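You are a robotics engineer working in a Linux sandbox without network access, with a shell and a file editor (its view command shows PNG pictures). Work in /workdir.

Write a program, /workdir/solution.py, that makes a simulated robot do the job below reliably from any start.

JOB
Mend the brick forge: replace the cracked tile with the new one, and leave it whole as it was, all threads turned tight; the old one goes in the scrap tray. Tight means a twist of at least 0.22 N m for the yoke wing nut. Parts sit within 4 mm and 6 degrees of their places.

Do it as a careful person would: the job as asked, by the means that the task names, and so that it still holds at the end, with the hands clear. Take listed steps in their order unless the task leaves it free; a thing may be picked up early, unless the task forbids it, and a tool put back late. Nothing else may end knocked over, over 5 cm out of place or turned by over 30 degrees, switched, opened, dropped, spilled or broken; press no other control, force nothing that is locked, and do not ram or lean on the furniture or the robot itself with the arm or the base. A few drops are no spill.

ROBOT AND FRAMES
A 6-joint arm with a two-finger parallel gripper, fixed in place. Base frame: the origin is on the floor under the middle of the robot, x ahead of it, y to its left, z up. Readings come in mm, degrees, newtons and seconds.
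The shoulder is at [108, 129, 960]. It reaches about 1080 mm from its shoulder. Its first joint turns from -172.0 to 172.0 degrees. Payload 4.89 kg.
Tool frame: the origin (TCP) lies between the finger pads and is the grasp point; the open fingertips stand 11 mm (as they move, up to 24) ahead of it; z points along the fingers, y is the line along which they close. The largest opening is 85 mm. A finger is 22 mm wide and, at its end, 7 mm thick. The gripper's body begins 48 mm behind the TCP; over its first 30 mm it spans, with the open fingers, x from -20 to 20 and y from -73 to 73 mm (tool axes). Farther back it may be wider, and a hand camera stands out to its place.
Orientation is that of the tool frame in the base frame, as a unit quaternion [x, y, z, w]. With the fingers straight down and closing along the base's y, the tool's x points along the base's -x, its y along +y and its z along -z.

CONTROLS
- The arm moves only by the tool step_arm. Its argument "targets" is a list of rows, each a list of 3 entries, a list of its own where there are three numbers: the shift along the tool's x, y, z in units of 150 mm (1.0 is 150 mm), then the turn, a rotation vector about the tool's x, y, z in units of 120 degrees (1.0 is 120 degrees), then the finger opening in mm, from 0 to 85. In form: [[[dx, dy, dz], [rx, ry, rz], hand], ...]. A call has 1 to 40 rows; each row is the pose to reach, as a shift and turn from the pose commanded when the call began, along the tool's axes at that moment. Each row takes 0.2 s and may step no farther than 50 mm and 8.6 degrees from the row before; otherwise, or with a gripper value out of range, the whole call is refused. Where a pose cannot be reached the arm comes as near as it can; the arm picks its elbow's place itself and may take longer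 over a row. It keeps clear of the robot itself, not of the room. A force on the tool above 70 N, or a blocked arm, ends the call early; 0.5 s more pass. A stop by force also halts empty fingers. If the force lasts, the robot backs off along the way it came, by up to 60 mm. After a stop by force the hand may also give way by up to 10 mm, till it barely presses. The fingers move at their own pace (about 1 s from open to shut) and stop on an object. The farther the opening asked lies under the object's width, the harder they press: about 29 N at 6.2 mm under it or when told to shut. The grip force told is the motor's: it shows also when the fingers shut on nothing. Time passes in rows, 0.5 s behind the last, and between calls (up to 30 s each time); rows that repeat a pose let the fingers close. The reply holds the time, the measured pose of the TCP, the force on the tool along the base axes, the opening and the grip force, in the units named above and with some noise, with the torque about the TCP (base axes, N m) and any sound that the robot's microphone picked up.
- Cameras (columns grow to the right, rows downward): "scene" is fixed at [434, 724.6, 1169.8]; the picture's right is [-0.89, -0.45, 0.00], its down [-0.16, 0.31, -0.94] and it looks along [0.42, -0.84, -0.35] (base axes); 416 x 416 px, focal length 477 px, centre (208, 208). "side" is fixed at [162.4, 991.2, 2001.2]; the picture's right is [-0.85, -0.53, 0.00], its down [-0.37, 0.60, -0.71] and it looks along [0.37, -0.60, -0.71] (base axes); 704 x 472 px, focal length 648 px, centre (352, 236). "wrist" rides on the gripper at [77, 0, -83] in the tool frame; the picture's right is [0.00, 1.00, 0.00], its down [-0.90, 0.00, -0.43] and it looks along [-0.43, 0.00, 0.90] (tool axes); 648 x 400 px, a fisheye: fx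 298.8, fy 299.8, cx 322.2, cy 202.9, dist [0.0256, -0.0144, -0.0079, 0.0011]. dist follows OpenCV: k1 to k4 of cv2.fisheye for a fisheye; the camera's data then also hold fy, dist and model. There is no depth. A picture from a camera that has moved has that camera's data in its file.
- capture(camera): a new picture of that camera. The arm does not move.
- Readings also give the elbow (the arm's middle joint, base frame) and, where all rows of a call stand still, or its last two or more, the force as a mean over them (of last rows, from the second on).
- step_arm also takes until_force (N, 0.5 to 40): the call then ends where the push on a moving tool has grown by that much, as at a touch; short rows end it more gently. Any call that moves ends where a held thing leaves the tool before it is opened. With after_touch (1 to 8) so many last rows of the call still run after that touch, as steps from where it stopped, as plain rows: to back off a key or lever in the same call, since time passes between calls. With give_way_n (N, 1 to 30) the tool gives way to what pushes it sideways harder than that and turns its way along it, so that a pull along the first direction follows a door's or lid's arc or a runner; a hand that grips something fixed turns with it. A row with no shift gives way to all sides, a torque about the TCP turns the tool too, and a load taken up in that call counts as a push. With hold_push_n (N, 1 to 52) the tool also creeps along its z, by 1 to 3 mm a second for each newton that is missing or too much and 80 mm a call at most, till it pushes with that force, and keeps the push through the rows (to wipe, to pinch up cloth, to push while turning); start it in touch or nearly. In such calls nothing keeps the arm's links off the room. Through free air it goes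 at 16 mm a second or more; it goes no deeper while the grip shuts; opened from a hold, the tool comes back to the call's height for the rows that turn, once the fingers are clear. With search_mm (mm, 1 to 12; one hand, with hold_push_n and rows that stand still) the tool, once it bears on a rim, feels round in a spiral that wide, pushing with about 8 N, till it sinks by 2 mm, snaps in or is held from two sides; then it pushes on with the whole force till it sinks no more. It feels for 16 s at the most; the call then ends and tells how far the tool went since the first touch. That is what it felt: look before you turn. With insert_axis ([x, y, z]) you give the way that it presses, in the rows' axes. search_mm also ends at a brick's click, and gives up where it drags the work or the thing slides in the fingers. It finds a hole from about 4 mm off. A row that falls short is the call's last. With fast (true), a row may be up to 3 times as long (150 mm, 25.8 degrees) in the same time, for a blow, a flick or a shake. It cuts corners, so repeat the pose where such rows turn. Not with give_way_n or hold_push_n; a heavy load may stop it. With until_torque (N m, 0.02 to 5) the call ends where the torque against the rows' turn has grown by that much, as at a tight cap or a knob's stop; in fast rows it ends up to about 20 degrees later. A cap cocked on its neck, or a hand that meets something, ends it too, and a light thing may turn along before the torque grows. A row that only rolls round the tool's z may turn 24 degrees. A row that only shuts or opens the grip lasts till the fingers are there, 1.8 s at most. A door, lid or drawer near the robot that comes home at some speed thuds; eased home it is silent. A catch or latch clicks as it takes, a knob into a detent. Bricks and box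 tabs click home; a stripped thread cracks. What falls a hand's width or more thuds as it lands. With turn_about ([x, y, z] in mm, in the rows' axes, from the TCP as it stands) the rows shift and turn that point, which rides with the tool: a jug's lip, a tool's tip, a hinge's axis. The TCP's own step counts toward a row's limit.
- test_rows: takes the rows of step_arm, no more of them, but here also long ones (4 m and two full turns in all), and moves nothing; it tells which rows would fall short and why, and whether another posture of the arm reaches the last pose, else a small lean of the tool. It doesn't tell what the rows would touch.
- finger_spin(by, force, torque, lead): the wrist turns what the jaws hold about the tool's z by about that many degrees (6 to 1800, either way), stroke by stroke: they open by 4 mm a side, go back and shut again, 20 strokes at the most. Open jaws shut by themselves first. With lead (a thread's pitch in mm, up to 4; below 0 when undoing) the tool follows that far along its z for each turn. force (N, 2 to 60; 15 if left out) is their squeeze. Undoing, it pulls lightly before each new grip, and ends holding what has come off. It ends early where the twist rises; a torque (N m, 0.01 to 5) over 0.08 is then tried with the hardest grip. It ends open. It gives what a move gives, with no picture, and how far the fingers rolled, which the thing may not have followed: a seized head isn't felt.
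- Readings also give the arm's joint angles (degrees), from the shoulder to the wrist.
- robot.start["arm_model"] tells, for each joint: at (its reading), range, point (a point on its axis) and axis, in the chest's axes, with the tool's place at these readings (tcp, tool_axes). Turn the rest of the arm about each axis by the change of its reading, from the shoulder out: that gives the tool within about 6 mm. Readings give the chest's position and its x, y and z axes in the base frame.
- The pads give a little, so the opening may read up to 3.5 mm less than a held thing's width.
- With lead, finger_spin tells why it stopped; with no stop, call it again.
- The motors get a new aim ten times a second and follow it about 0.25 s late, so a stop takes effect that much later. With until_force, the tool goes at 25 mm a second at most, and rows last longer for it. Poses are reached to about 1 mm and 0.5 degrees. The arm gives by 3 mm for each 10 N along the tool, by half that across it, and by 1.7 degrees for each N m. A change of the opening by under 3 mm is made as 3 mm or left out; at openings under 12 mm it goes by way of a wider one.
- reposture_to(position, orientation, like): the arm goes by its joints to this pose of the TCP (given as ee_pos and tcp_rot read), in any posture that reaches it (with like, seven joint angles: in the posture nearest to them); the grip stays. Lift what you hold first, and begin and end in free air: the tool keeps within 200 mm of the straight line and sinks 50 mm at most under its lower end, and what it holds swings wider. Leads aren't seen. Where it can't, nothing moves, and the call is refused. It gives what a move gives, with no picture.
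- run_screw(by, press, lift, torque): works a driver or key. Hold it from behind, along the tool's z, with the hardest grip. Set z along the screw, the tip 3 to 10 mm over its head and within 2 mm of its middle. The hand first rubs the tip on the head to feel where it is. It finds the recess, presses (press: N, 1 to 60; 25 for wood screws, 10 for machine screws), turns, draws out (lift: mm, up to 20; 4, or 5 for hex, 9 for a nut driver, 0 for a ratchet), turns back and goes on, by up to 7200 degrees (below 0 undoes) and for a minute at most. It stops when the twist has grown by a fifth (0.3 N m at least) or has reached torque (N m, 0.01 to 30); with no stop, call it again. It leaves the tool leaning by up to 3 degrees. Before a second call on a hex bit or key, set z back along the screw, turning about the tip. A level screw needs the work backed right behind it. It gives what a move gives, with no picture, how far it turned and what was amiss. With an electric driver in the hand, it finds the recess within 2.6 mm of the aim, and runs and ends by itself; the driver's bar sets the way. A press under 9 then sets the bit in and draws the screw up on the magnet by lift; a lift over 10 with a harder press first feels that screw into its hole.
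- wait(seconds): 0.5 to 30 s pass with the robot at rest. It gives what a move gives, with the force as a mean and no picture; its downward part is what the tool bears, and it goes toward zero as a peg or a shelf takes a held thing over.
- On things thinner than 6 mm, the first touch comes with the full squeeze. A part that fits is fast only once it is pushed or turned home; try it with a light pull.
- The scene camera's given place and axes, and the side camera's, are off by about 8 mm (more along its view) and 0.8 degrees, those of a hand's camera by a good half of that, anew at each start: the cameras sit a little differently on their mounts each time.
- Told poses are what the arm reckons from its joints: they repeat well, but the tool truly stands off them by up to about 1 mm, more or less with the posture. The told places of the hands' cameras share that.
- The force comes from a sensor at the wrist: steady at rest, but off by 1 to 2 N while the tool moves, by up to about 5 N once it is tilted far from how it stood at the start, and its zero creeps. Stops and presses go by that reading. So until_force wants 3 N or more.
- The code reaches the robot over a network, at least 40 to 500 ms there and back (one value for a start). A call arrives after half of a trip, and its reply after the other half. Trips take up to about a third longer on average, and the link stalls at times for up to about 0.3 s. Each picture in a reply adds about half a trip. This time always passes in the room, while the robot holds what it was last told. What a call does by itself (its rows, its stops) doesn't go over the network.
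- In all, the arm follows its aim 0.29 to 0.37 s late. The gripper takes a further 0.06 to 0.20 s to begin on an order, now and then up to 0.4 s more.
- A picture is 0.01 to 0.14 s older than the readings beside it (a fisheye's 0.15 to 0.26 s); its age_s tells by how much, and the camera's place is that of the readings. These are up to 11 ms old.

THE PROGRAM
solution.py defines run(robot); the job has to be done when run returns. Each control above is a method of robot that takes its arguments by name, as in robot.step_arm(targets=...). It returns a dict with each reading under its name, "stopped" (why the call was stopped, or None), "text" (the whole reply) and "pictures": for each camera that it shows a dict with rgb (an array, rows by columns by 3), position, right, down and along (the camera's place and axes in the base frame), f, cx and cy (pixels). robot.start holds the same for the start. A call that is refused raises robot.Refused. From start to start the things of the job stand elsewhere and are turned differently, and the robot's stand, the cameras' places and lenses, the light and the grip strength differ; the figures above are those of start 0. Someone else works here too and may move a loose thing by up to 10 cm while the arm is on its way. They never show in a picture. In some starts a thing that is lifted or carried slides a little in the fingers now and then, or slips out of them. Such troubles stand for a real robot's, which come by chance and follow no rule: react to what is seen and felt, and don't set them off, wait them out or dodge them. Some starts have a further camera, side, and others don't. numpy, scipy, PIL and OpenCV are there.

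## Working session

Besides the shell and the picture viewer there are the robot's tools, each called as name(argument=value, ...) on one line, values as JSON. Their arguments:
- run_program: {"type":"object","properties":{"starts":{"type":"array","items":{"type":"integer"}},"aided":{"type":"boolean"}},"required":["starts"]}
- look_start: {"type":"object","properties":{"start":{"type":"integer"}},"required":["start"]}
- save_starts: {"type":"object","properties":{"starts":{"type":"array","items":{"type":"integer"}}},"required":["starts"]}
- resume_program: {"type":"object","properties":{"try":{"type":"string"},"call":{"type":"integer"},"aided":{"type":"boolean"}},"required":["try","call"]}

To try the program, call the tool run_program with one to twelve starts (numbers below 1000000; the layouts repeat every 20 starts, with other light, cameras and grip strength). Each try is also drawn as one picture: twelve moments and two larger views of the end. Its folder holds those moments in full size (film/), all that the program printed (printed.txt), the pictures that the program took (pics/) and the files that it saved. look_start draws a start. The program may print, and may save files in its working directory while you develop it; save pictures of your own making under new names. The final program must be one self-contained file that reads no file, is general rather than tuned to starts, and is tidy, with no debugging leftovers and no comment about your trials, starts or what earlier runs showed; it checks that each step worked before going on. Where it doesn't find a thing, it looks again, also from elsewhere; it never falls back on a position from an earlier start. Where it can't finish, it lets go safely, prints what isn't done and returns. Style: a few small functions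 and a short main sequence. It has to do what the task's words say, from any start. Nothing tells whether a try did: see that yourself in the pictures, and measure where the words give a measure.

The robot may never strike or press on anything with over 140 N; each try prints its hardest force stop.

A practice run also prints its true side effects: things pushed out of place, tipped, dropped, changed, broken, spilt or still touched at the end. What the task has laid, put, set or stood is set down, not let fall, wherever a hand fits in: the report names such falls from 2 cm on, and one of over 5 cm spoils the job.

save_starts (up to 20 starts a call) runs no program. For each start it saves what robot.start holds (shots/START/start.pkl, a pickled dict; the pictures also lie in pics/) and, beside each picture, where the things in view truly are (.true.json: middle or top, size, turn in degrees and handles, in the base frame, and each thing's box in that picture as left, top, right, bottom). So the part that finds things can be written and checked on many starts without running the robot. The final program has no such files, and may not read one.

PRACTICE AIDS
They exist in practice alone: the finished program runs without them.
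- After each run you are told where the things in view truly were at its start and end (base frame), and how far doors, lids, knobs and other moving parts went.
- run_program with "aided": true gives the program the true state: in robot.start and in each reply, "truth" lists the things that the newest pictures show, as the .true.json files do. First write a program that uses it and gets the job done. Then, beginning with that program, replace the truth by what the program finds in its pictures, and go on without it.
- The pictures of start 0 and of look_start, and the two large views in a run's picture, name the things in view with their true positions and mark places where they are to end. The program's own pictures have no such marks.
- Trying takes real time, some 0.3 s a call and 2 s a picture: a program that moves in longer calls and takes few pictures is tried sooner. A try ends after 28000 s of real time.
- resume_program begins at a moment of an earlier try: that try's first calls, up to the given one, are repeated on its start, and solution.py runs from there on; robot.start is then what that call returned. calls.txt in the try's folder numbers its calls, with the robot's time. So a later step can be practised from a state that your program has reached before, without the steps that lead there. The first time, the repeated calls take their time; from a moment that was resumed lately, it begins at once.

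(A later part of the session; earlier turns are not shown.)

View /tmp/w0.png

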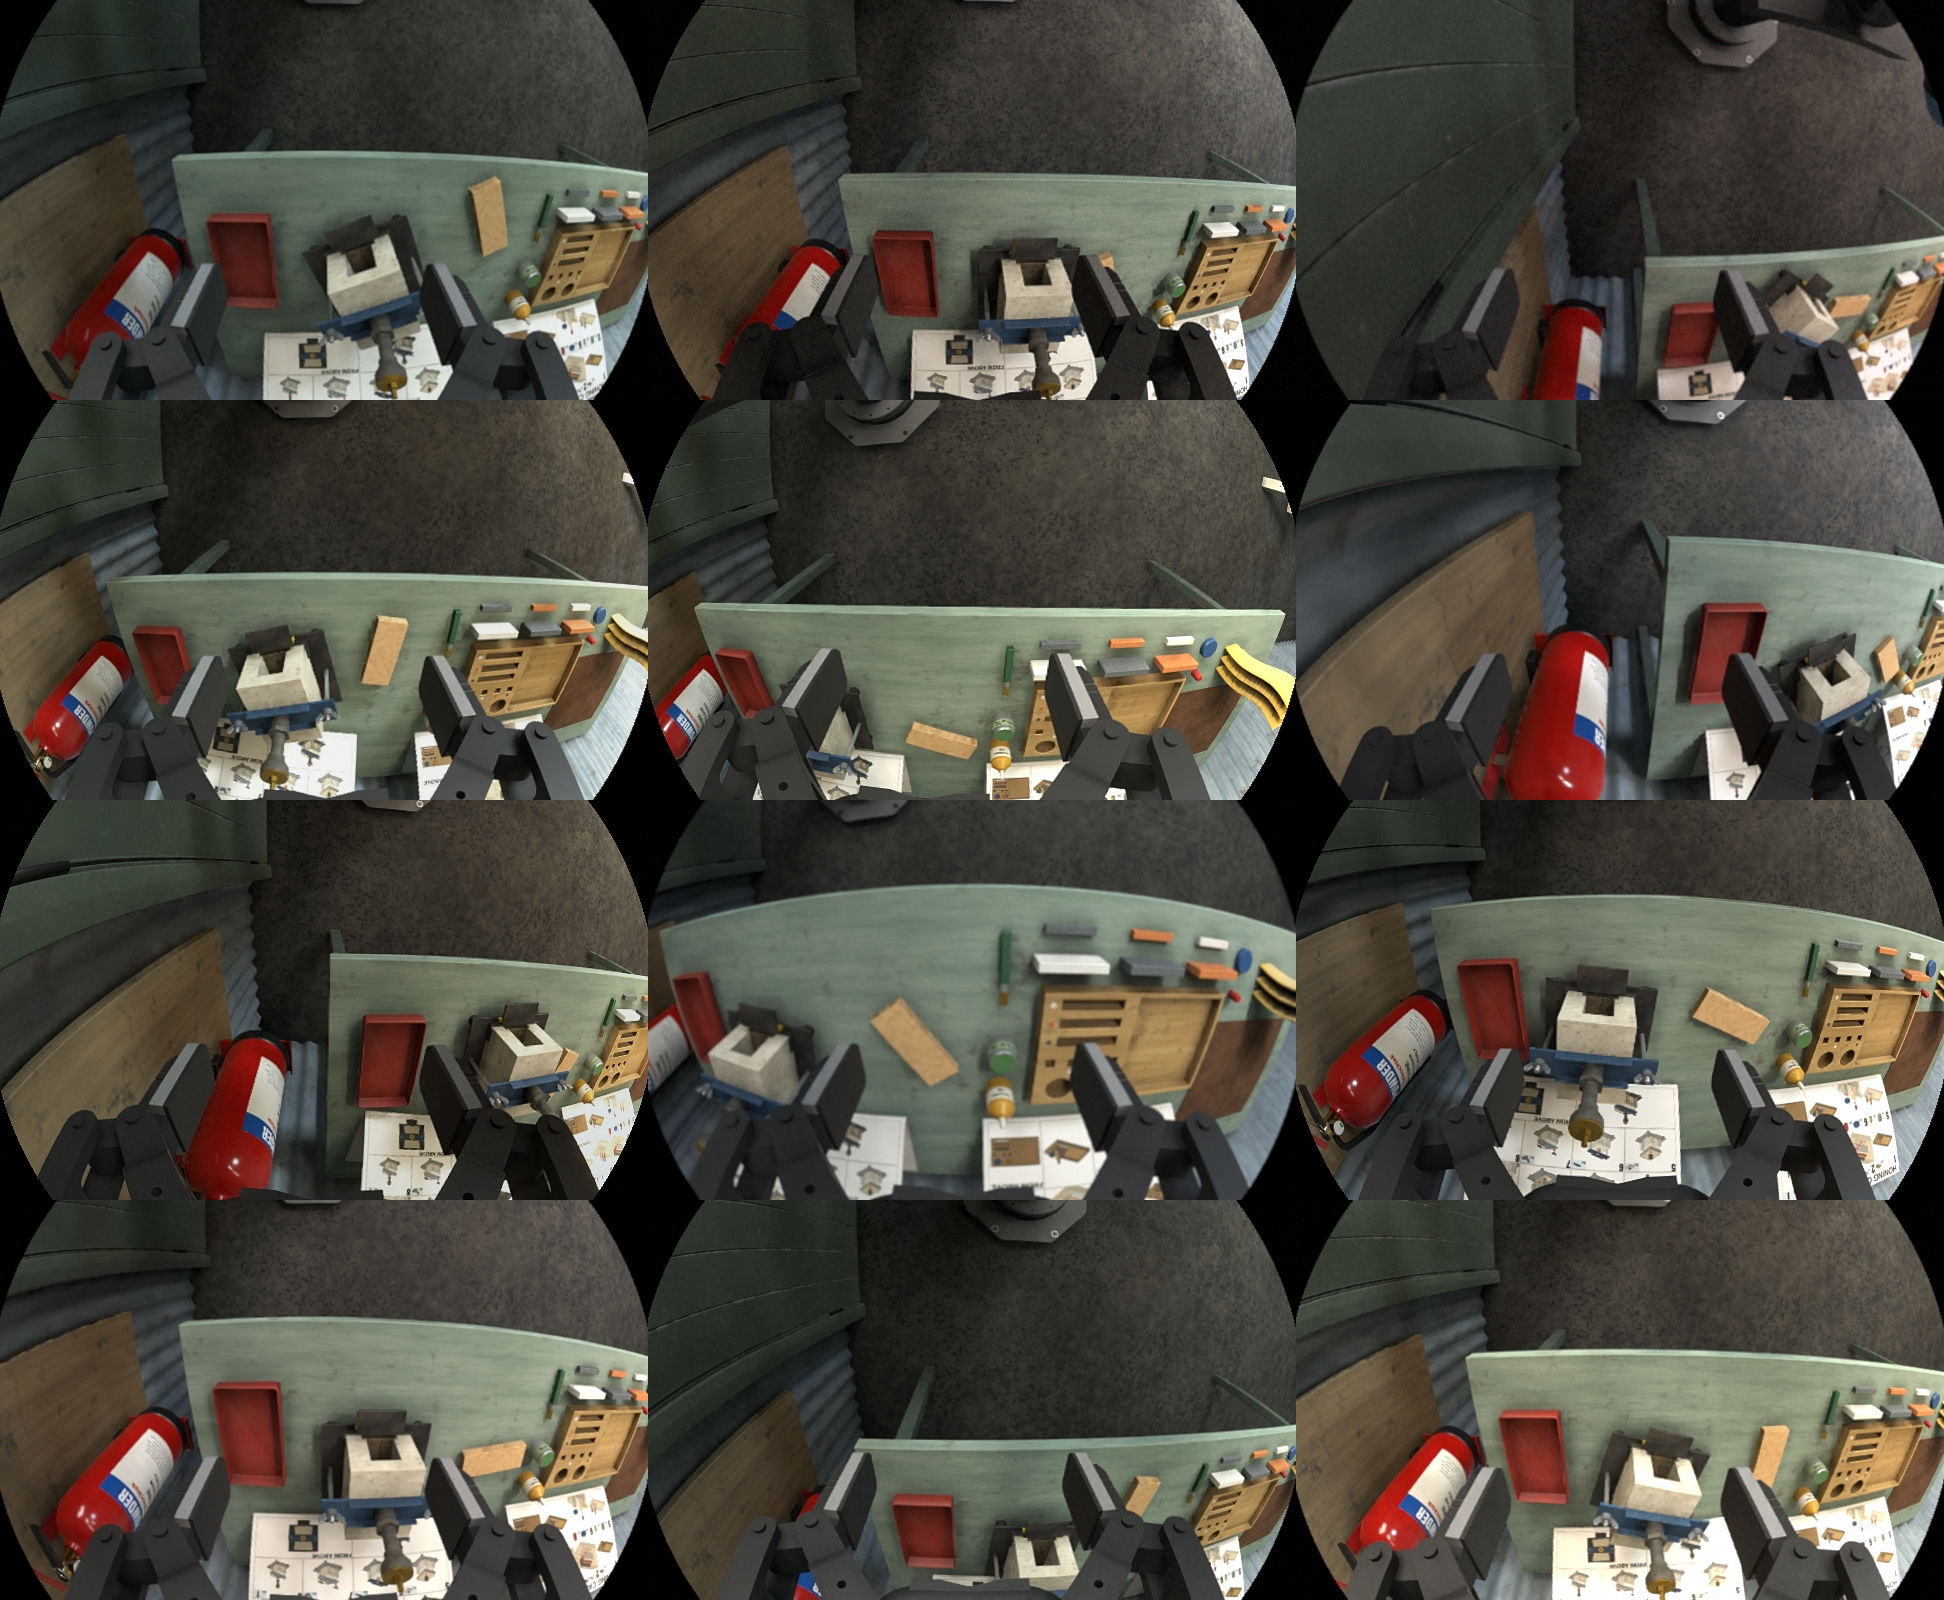

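View /tmp/s.png

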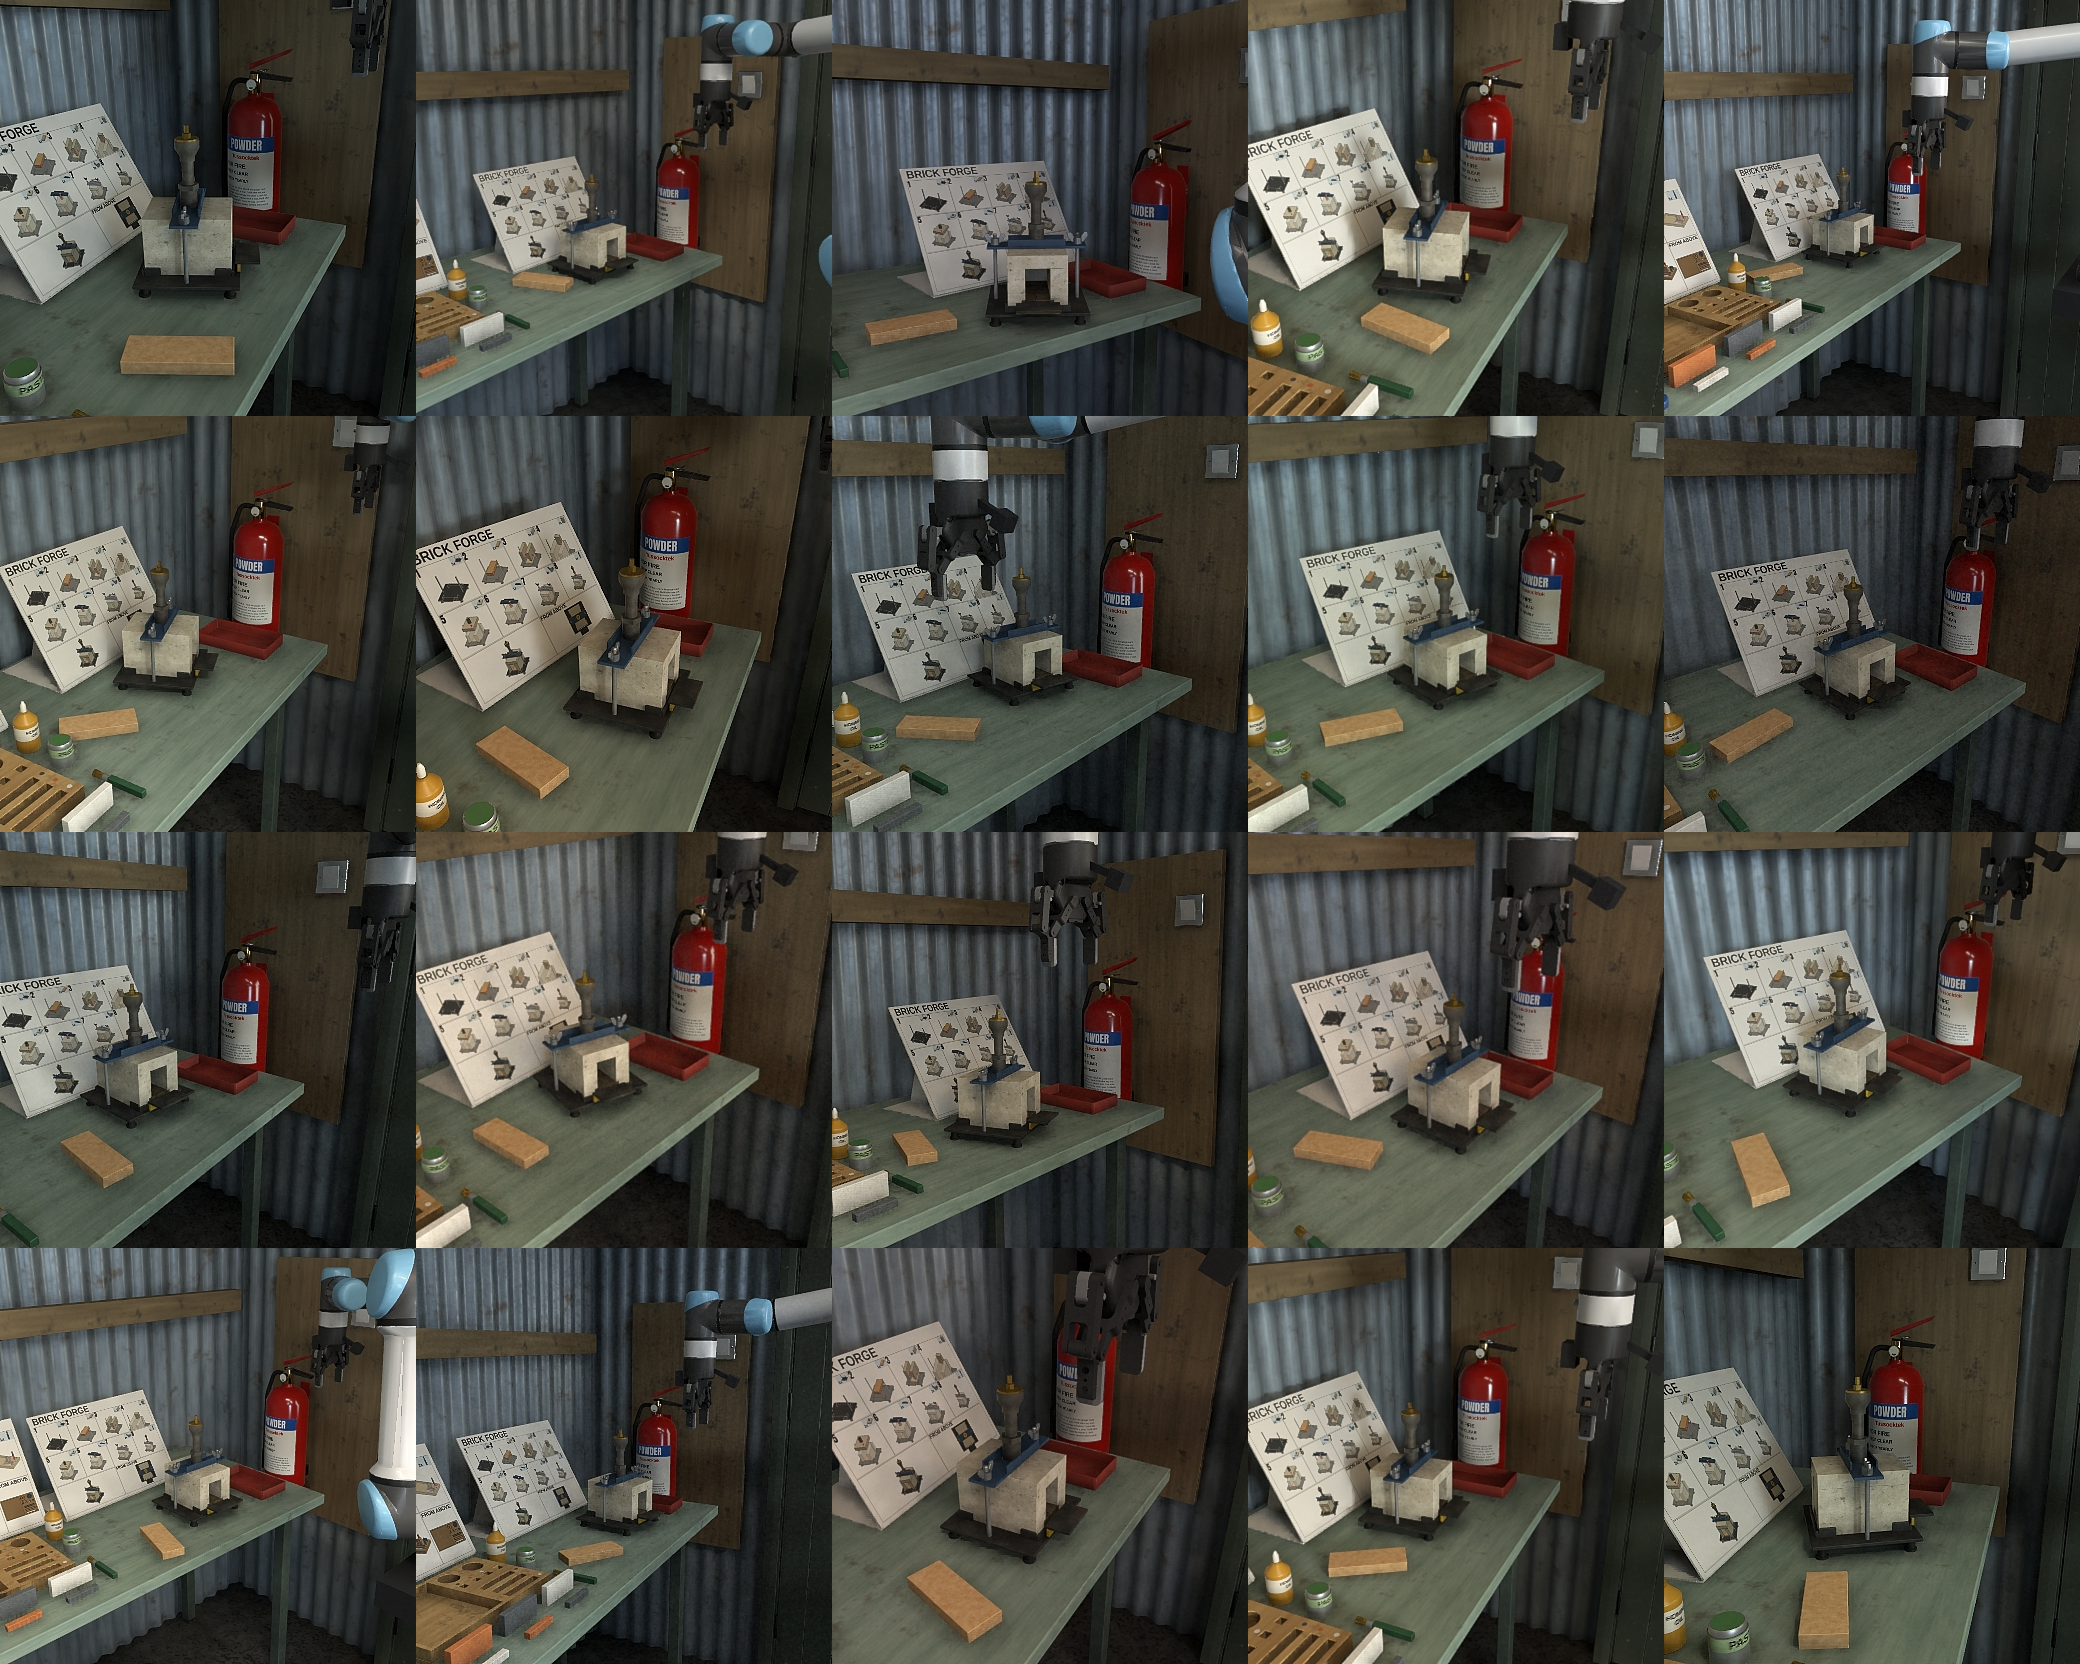

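```bash
mkdir -p /workdir/dev; cd /workdir/dev; cat > base.py <<'E'
import numpy as np, cv2, pickle
from scipy.spatial.transform import Rotation as Rot

def down(yaw):
    """tool straight down; yaw=0: camera on the robot's side, fingers close along y"""
    return Rot.from_euler('z', yaw, degrees=True).as_matrix() @ np.diag([-1., 1., -1.])

class Arm:
    def __init__(s, robot):
        s.r = robot; s.last = robot.start
        s.p = np.array(s.last['ee_pos'], float); s.R = Rot.from_quat(s.last['tcp_rot']).as_matrix()
        s.w = min(85., s.last['gripper_width'])
    def sync(s):
        s.p = np.array(s.last['ee_pos'], float); s.R = Rot.from_quat(s.last['tcp_rot']).as_matrix()
    def go(s, p=None, R=None, w=None, step=40., hold=0, **kw):
        p = s.p if p is None else np.array(p, float); R = s.R if R is None else R
        w = s.w if w is None else w
        d = s.R.T @ (p - s.p); rv = Rot.from_matrix(s.R.T @ R).as_rotvec(degrees=True)
        n = int(max(1, np.ceil(np.linalg.norm(d) / step), np.ceil(np.linalg.norm(rv) / 8.)))
        rows = [[list(d * k / n / 150), list(rv * k / n / 120), float(w)] for k in range(1, n + 1)]
        rows += [rows[-1]] * hold
        s.last = s.r.step_arm(targets=rows, **kw); s.w = w
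        if s.last['stopped']: s.sync()
        else: s.p, s.R = p, R
        return s.last
    def pic(s, cam='wrist'):
        return s.r.capture(camera=cam)

CAM_P = np.array([77., 0, -83.]); 
CAM_R = np.array([[0, 1, 0], [-0.9027, 0, -0.4304], [-0.4304, 0, 0.9027]]).T
def look_pose(c, t, up=(0, 0, 1)):
    c = np.array(c, float); a = np.array(t, float) - c; a /= np.linalg.norm(a)
    dn = np.array(up, float); dn = dn - a * (dn @ a); dn /= np.linalg.norm(dn)
    Rc = np.array([np.cross(dn, a), dn, a]).T
    R = Rc @ CAM_R.T
    R = Rot.from_matrix(R).as_matrix()
    return c - R @ CAM_P, R
E
cat > ex1.py <<'E'
def run(robot):
    a = Arm(robot)
    T = {t['name']: t for t in robot.start['truth']}
    print(robot.start['truth'])
    c = np.array(T['roof brick']['centre']); yaw = T['roof brick']['yaw'] + 90
    def shot(p, R):
        r = a.go(p, R, hold=2); print(r['text']); print(list(r.keys()), list(r.get('pictures', {})))
        r = a.pic(); print(r['text']); print(list(r.keys()))
    F = Rot.from_euler('z', yaw, degrees=True).as_matrix()
    c0 = np.array([c[0], c[1], 0])
    a.go([a.p[0], a.p[1], 1130])
    # board
    shot(*look_pose([900, 60, 1200], [1080, 60, 900]))
    shot(*look_pose([900, -40, 1130], [1080, -40, 900]))
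    a.go(a.p + [0, 0, 100]);
    shot(*look_pose([900, 160, 1200], [1080, 160, 900]))
    shot(*look_pose([900, 160, 1100], [1080, 160, 900]))
    a.go(a.p + [0, 0, 100]);
    a.go(c0 + [0, 0, 1130], down(yaw))
    shot(c0 + F @ [77, 0, 1060], down(yaw))
    shot(c0 + F @ [0, 0, 1060], down(yaw))
    shot(c0 + F @ [-100, 0, 1060], down(yaw))
    shot(c0 + F @ [-100, 0, 920], down(yaw))
    shot(*look_pose(c0 + F @ [-260, 0, 930], c0 + F @ [-60, 0, 820]))
    shot(*look_pose(c0 + F @ [-260, 0, 830], c0 + F @ [-60, 0, 800]))
    a.go(c0 + F @ [-200, 0, 1000], down(yaw))
    a.go(c0 + F @ [-100, 160, 1000], down(yaw - 45))
    shot(c0 + F @ [-50, 130, 930], down(yaw - 60))
    shot(c0 + F @ [0, 120, 930], down(yaw - 90))
    shot(c0 + F @ [0, 80, 930], down(yaw - 90))
E
cat base.py ex1.py > ../solution.py
```

```text
(no output)
```

run_program(starts=[17], aided=true)

```text
start 17: the program ran to its end; ended at 36 s after 32 calls; force stops 0; side effects: kiln burner is still touched; picture: runs/002_start17/film.png
truly, at the start (base frame, mm): brick forge frame middle [623.0, -9.0, 818.0], turned -86.0 degrees; new tile middle [606.0, 204.0, 750.0], turned 74.0 degrees; stepped wall brick middle [642.0, -47.0, 806.0], turned -86.0 degrees; stepped wall brick middle [638.0, 31.0, 806.0], turned 94.0 degrees; roof brick middle [640.0, -8.0, 876.0], turned -86.0 degrees; clamp yoke middle [640.0, -8.0, 879.0], turned -86.0 degrees; gas burner tube middle [640.0, -8.0, 935.0], turned -86.0 degrees; yoke wing nut middle [635.0, 71.0, 886.0], turned -86.0 degrees; yoke wing nut middle [645.0, -88.0, 886.0], turned -86.0 degrees; cracked tile middle [640.0, -8.0, 776.0], turned -86.0 degrees; scrap tray top [660.0, -235.0, 744.0], turned -90.0 degrees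; brass wire brush middle [574.0, 365.0, 746.0], turned -180.0 degrees
truly, at the end (base frame, mm): brick forge frame middle [624.0, -19.0, 818.0], turned -86.0 degrees; new tile middle [606.0, 204.0, 750.0], turned 74.0 degrees; stepped wall brick middle [644.0, -57.0, 806.0], turned -86.0 degrees; stepped wall brick middle [639.0, 21.0, 806.0], turned 94.0 degrees; roof brick middle [641.0, -18.0, 876.0], turned -86.0 degrees; clamp yoke middle [641.0, -18.0, 879.0], turned -86.0 degrees; gas burner tube middle [641.0, -20.0, 936.0], turned -85.0 degrees; yoke wing nut middle [636.0, 62.0, 886.0], turned -86.0 degrees; yoke wing nut middle [646.0, -98.0, 886.0], turned -86.0 degrees; cracked tile middle [641.0, -18.0, 776.0], turned -86.0 degrees; scrap tray top [660.0, -235.0, 744.0], turned -90.0 degrees; scrap tray middle [660.0, -235.0, 755.0], turned -90.0 degrees; brass wire brush middle [574.0, 365.0, 746.0], turned -180.0 degrees; brick forge leaflet middle [940.0, -72.0, 873.0], turned -85.0 degrees; polishing paste pot middle [705.0, 365.0, 764.0], turned -90.0 degrees; honing oil bottle middle [790.0, 365.0, 790.0], turned -90.0 degrees
out of reach, approached as far as the arm can', "joints allow a turn about the tool's z of", 'chest position', 'chest axes', 'truth', 'pictures'] []
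taken
['stopped', 'text', 'taken', 'truth', 'pictures']
time: 32.5
ee_pos: [535.0, 85.3, 941.6]
tcp_rot: [0.46, 0.865, -0.106, -0.168]
contact_force: [0.8, -0.1, -0.7]
mean force: [1.54, -0.3, -1.32]
ft_torque: [0.05, 0.14, 0.02]
gripper_width: 85.3
grip_force: 0.0
joint angles: [-4.2, 15.5, 0.0, 99.6, 92.4, 93.3, 52.5]
elbow: [173.8, -1.0, 1370.0]
joints allow a turn about the tool's z of: [120.0, -220.0]
chest position: [0.1, -0.1, 959.8]
chest axes: [[1.0, 0.0, 0.0], [0.0, 1.0, 0.0], [0.0, 0.0, 1.0]]
['stopped', 'text', 'time', 'ee_pos', 'tcp_rot', 'contact_force', 'mean force', 'ft_torque', 'gripper_width', 'grip_force', 'joint angles', 'elbow', "joints allow a turn about the tool's z of", 'chest position', 'chest axes', 'truth', 'pictures'] []
taken
['stopped', 'text', 'taken', 'truth', 'pictures']
time: 34.5
ee_pos: [581.9, 78.1, 922.4]
tcp_rot: [0.669, 0.716, -0.146, -0.136]
contact_force: [0.8, -0.3, -1.0]
mean force: [0.96, -0.07, -0.88]
ft_torque: [0.06, 0.14, 0.0]
gripper_width: 85.3
grip_force: 0.2
joint angles: [-4.6, 22.3, 0.0, 93.2, 92.8, 93.3, 82.2]
elbow: [222.1, -6.0, 1352.9]
joints allow a turn about the tool's z of: [90.0, -250.0]
chest position: [0.1, -0.1, 959.8]
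chest axes: [[1.0, 0.0, 0.0], [0.0, 1.0, 0.0], [0.0, 0.0, 1.0]]
['stopped', 'text', 'time', 'ee_pos', 'tcp_rot', 'contact_force', 'mean force', 'ft_torque', 'gripper_width', 'grip_force', 'joint angles', 'elbow', "joints allow a turn about the tool's z of", 'chest position', 'chest axes', 'truth', 'pictures'] []
taken
['stopped', 'text', 'taken', 'truth', 'pictures']
time: 36.1
ee_pos: [583.1, 41.2, 922.4]
tcp_rot: [0.666, 0.719, -0.154, -0.126]
contact_force: [-1.3, 10.3, -0.7]
mean force: [-1.22, 11.94, 0.2]
ft_torque: [-0.73, 0.01, 0.44]
gripper_width: 85.3
grip_force: 0.0
joint angles: [-7.5, 22.0, 0.0, 93.9, 93.7, 95.9, 79.1]
elbow: [219.1, -14.0, 1354.0]
joints allow a turn about the tool's z of: [90.0, -250.0]
chest position: [-0.0, 0.2, 959.8]
chest axes: [[1.0, 0.0, 0.0001], [0.0, 1.0, -0.0003], [-0.0001, 0.0003, 1.0]]
['stopped', 'text', 'time', 'ee_pos', 'tcp_rot', 'contact_force', 'mean force', 'ft_torque', 'gripper_width', 'grip_force', 'joint angles', 'elbow', "joints allow a turn about the tool's z of", 'chest position', 'chest axes', 'truth', 'pictures'] []
taken
['stopped', 'text', 'taken', 'truth', 'pictures']
```

```bash
cd /workdir/runs/002_start17; ls . pics film; cat calls.txt | cut -c1-200; grep -v "^\['stopped\|^chest\|^elbow\|^grip\|^taken" printed.txt | cut -c1-300 | head -120
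```

```text
.:
calls.txt
film
film.png
pics
printed.txt
solution.py

film:
00_0s.png
01_5s.png
02_5s.png
03_10s.png
04_16s.png
05_16s.png
06_22s.png
07_22s.png
08_29s.png
09_34s.png
10_34s.png
11_36s.png

pics:
000_scene.json
000_scene.png
000_side.json
000_side.png
000_wrist.json
000_wrist.png
004_wrist.json
004_wrist.png
006_wrist.json
006_wrist.png
010_wrist.json
010_wrist.png
012_wrist.json
012_wrist.png
017_wrist.json
017_wrist.png
019_wrist.json
019_wrist.png
022_wrist.json
022_wrist.png
024_wrist.json
024_wrist.png
026_wrist.json
026_wrist.png
028_wrist.json
028_wrist.png
033_wrist.json
033_wrist.png
036_wrist.json
036_wrist.png
038_wrist.json
038_wrist.png
1 1.6 s step_arm
2 5.3 s step_arm
3 5.3 s capture
4 7.2 s step_arm
5 7.3 s capture
6 8.6 s step_arm
7 10.4 s step_arm
8 10.4 s capture
9 12.3 s step_arm
10 12.3 s capture
11 13.7 s step_arm
12 16.4 s step_arm
13 18.2 s step_arm
14 18.2 s capture
15 19.8 s step_arm
16 19.8 s capture
17 21.6 s step_arm
18 21.6 s capture
19 23.6 s step_arm
20 23.7 s capture
21 25.4 s step_arm
22 25.5 s capture
23 26.4 s step_arm
24 26.5 s capture
25 28.8 s step_arm
26 30.7 s step_arm
27 32.5 s step_arm
28 32.5 s capture
29 34.5 s step_arm
30 34.5 s capture
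31 36.1 s step_arm
32 36.1 s capture
[{'name': 'brick forge frame', 'centre': [623.0, -9.0, 818.0], 'size': [190.0, 215.0, 156.0], 'yaw': -86.0, 'tilt': 0, 'foot_top_z': [740.0, 896.0]}, {'name': 'new tile', 'centre': [606.0, 204.0, 750.0], 'size': [58.0, 150.0, 20.0], 'yaw': 74.0, 'tilt': 0, 'foot_top_z': [740.0, 760.0]}, {'name': 'st
time: 5.3
ee_pos: [901.4, 80.1, 1124.8]
tcp_rot: [-0.001, 0.999, 0.0, 0.043]
contact_force: [-0.2, 0.0, 0.0]
ft_torque: [-0.01, -0.01, -0.01]
joint angles: [-3.8, 59.9, 0.0, 2.0, 66.9, 89.7, -3.9]
out of reach, approached as far as the arm can: row 14 (row 14: joint 3 at its end (1 is at the shoulder); short by 8.0 mm and 0.0 degrees)
joints allow a turn about the tool's z of: [170.0, -170.0]
time: 7.2
ee_pos: [909.4, -19.7, 1065.5]
tcp_rot: [-0.001, 0.995, 0.001, 0.104]
contact_force: [-0.7, -0.7, 0.5]
mean force: [-0.05, -1.0, -0.08]
ft_torque: [0.07, -0.08, 0.03]
joint angles: [-11.1, 44.7, 0.0, 42.4, 98.8, 87.6, -11.0]
joints allow a turn about the tool's z of: [180.0, -160.0]
time: 10.4
ee_pos: [901.7, 124.8, 1135.4]
tcp_rot: [-0.001, 0.998, 0.0, 0.065]
contact_force: [-0.3, -0.8, 0.5]
ft_torque: [0.09, -0.06, 0.02]
joint angles: [-0.7, 58.2, 0.0, 4.8, 70.3, 89.9, -0.7]
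out of reach, approached as far as the arm can: row 5 (row 5: joint 3 at its end (1 is at the shoulder); short by 23.0 mm and 1.0 degrees)
joints allow a turn about the tool's z of: [170.0, -170.0]
time: 12.3
ee_pos: [917.4, 124.9, 1053.2]
tcp_rot: [-0.001, 0.987, -0.001, 0.159]
contact_force: [-1.1, -0.8, 0.7]
mean force: [-0.31, -1.19, 0.62]
ft_torque: [0.06, -0.12, 0.04]
joint angles: [-0.6, 43.6, 0.0, 48.7, 110.6, 89.9, -0.7]
joints allow a turn about the tool's z of: [170.0, -170.0]
time: 18.2
ee_pos: [636.1, -38.1, 1061.7]
tcp_rot: [-0.034, 0.999, 0.001, 0.015]
contact_force: [-0.5, -0.9, 0.2]
mean force: [0.49, -0.62, -0.13]
ft_torque: [0.12, -0.07, 0.01]
joint angles: [-17.5, 9.5, 0.0, 92.0, 103.2, 89.4, -21.4]
joints allow a turn about the tool's z of: [190.0, -150.0]
time: 19.8
ee_pos: [559.4, -43.3, 1059.6]
tcp_rot: [-0.034, 0.999, 0.001, 0.016]
contact_force: [0.6, -1.2, -0.3]
mean force: [-0.72, -1.03, -0.58]
ft_torque: [0.18, 0.1, 0.0]
joint angles: [-20.8, -0.9, 0.0, 103.6, 104.3, 89.3, -24.7]
joints allow a turn about the tool's z of: [200.0, -150.0]
time: 21.6
ee_pos: [459.9, -50.5, 1056.4]
tcp_rot: [-0.034, 0.999, 0.001, 0.016]
contact_force: [0.3, -0.4, -0.2]
mean force: [-0.75, -0.86, -0.27]
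ft_torque: [0.07, 0.04, -0.01]
joint angles: [-27.2, -15.4, 0.0, 116.2, 102.4, 89.1, -31.1]
joints allow a turn about the tool's z of: [200.0, -140.0]
time: 23.6
ee_pos: [464.0, -50.5, 916.8]
tcp_rot: [-0.034, 0.999, 0.001, 0.016]
contact_force: [-0.4, -0.6, 0.1]
mean force: [0.31, -0.71, -0.32]
ft_torque: [0.09, -0.04, 0.02]
joint angles: [-26.9, -5.8, 0.0, 131.2, 126.9, 89.1, -30.8]
joints allow a turn about the tool's z of: [200.0, -140.0]
time: 25.4
ee_pos: [422.3, -53.1, 904.5]
tcp_rot: [-0.033, 0.957, 0.007, 0.286]
contact_force: [-1.6, -1.2, 0.7]
ft_torque: [0.1, -0.11, 0.09]
joint angles: [-49.2, -23.9, 0.0, 159.2, 157.1, 64.2, -48.1]
out of reach, approached as far as the arm can: row 5 (row 5: the arm would meet the robot's body; short by 7.0 mm and 4.0 degrees)
joints allow a turn about the tool's z of: [220.0, -120.0]
time: 26.4
ee_pos: [422.3, -53.2, 904.4]
tcp_rot: [-0.033, 0.958, 0.007, 0.286]
contact_force: [-1.0, -1.4, 1.0]
ft_torque: [0.12, -0.03, 0.11]
joint angles: [-49.1, -23.9, 0.0, 159.2, 157.0, 64.2, -48.1]
out of reach, approached as far as the arm can: row 1 (row 1: the arm would meet the robot's body; short by 20.0 mm and 7.0 degrees)
joints allow a turn about the tool's z of: [220.0, -120.0]
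time: 32.5
ee_pos: [535.0, 85.3, 941.6]
tcp_rot: [0.46, 0.865, -0.106, -0.168]
contact_force: [0.8, -0.1, -0.7]
mean force: [1.54, -0.3, -1.32]
ft_torque: [0.05, 0.14, 0.02]
joint angles: [-4.2, 15.5, 0.0, 99.6, 92.4, 93.3, 52.5]
joints allow a turn about the tool's z of: [120.0, -220.0]
time: 34.5
ee_pos: [581.9, 78.1, 922.4]
tcp_rot: [0.669, 0.716, -0.146, -0.136]
contact_force: [0.8, -0.3, -1.0]
mean force: [0.96, -0.07, -0.88]
ft_torque: [0.06, 0.14, 0.0]
joint angles: [-4.6, 22.3, 0.0, 93.2, 92.8, 93.3, 82.2]
joints allow a turn about the tool's z of: [90.0, -250.0]
time: 36.1
ee_pos: [583.1, 41.2, 922.4]
tcp_rot: [0.666, 0.719, -0.154, -0.126]
contact_force: [-1.3, 10.3, -0.7]
mean force: [-1.22, 11.94, 0.2]
ft_torque: [-0.73, 0.01, 0.44]
joint angles: [-7.5, 22.0, 0.0, 93.9, 93.7, 95.9, 79.1]
joints allow a turn about the tool's z of: [90.0, -250.0]
```

View /workdir/runs/002_start17/film.png

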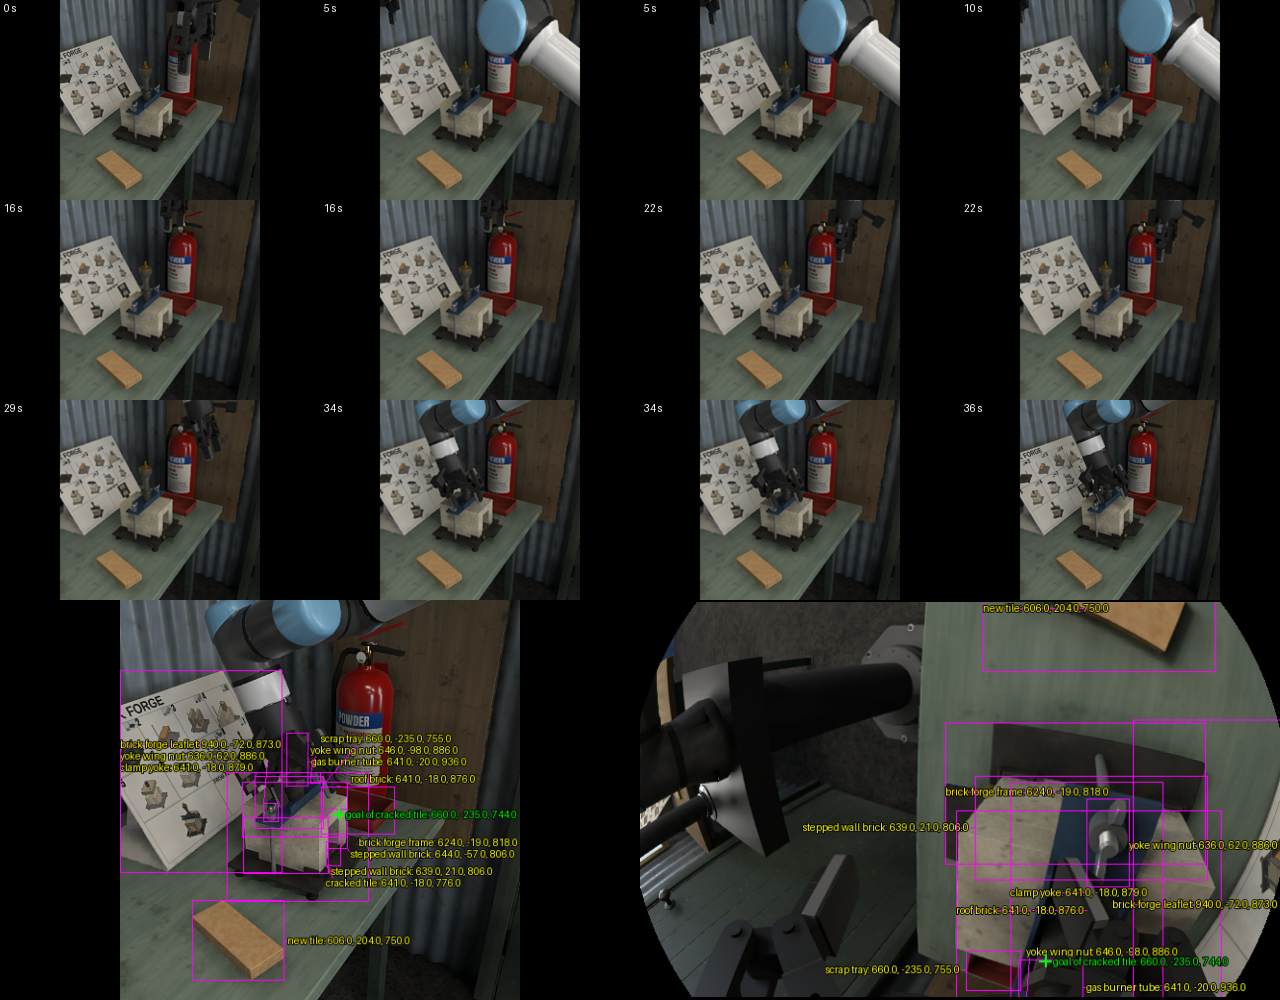

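```bash
cd /workdir/runs/002_start17/pics; python3 -c "
from PIL import Image
im=Image.open('012_wrist.png').rotate(180); im.resize((648*3,1200),Image.LANCZOS).save('/tmp/a.png')
im=Image.open('006_wrist.png').rotate(180); im.resize((648*3,1200),Image.LANCZOS).save('/tmp/b.png')
W=Image.new('RGB',(648*3,400*3))
for i,n in enumerate(['017','019','022','024','026','028','033','036','038']): W.paste(Image.open(n+'_wrist.png'),(648*(i%3),400*(i//3)))
W.save('/tmp/c.png')
"
```

```text
(no output)
```

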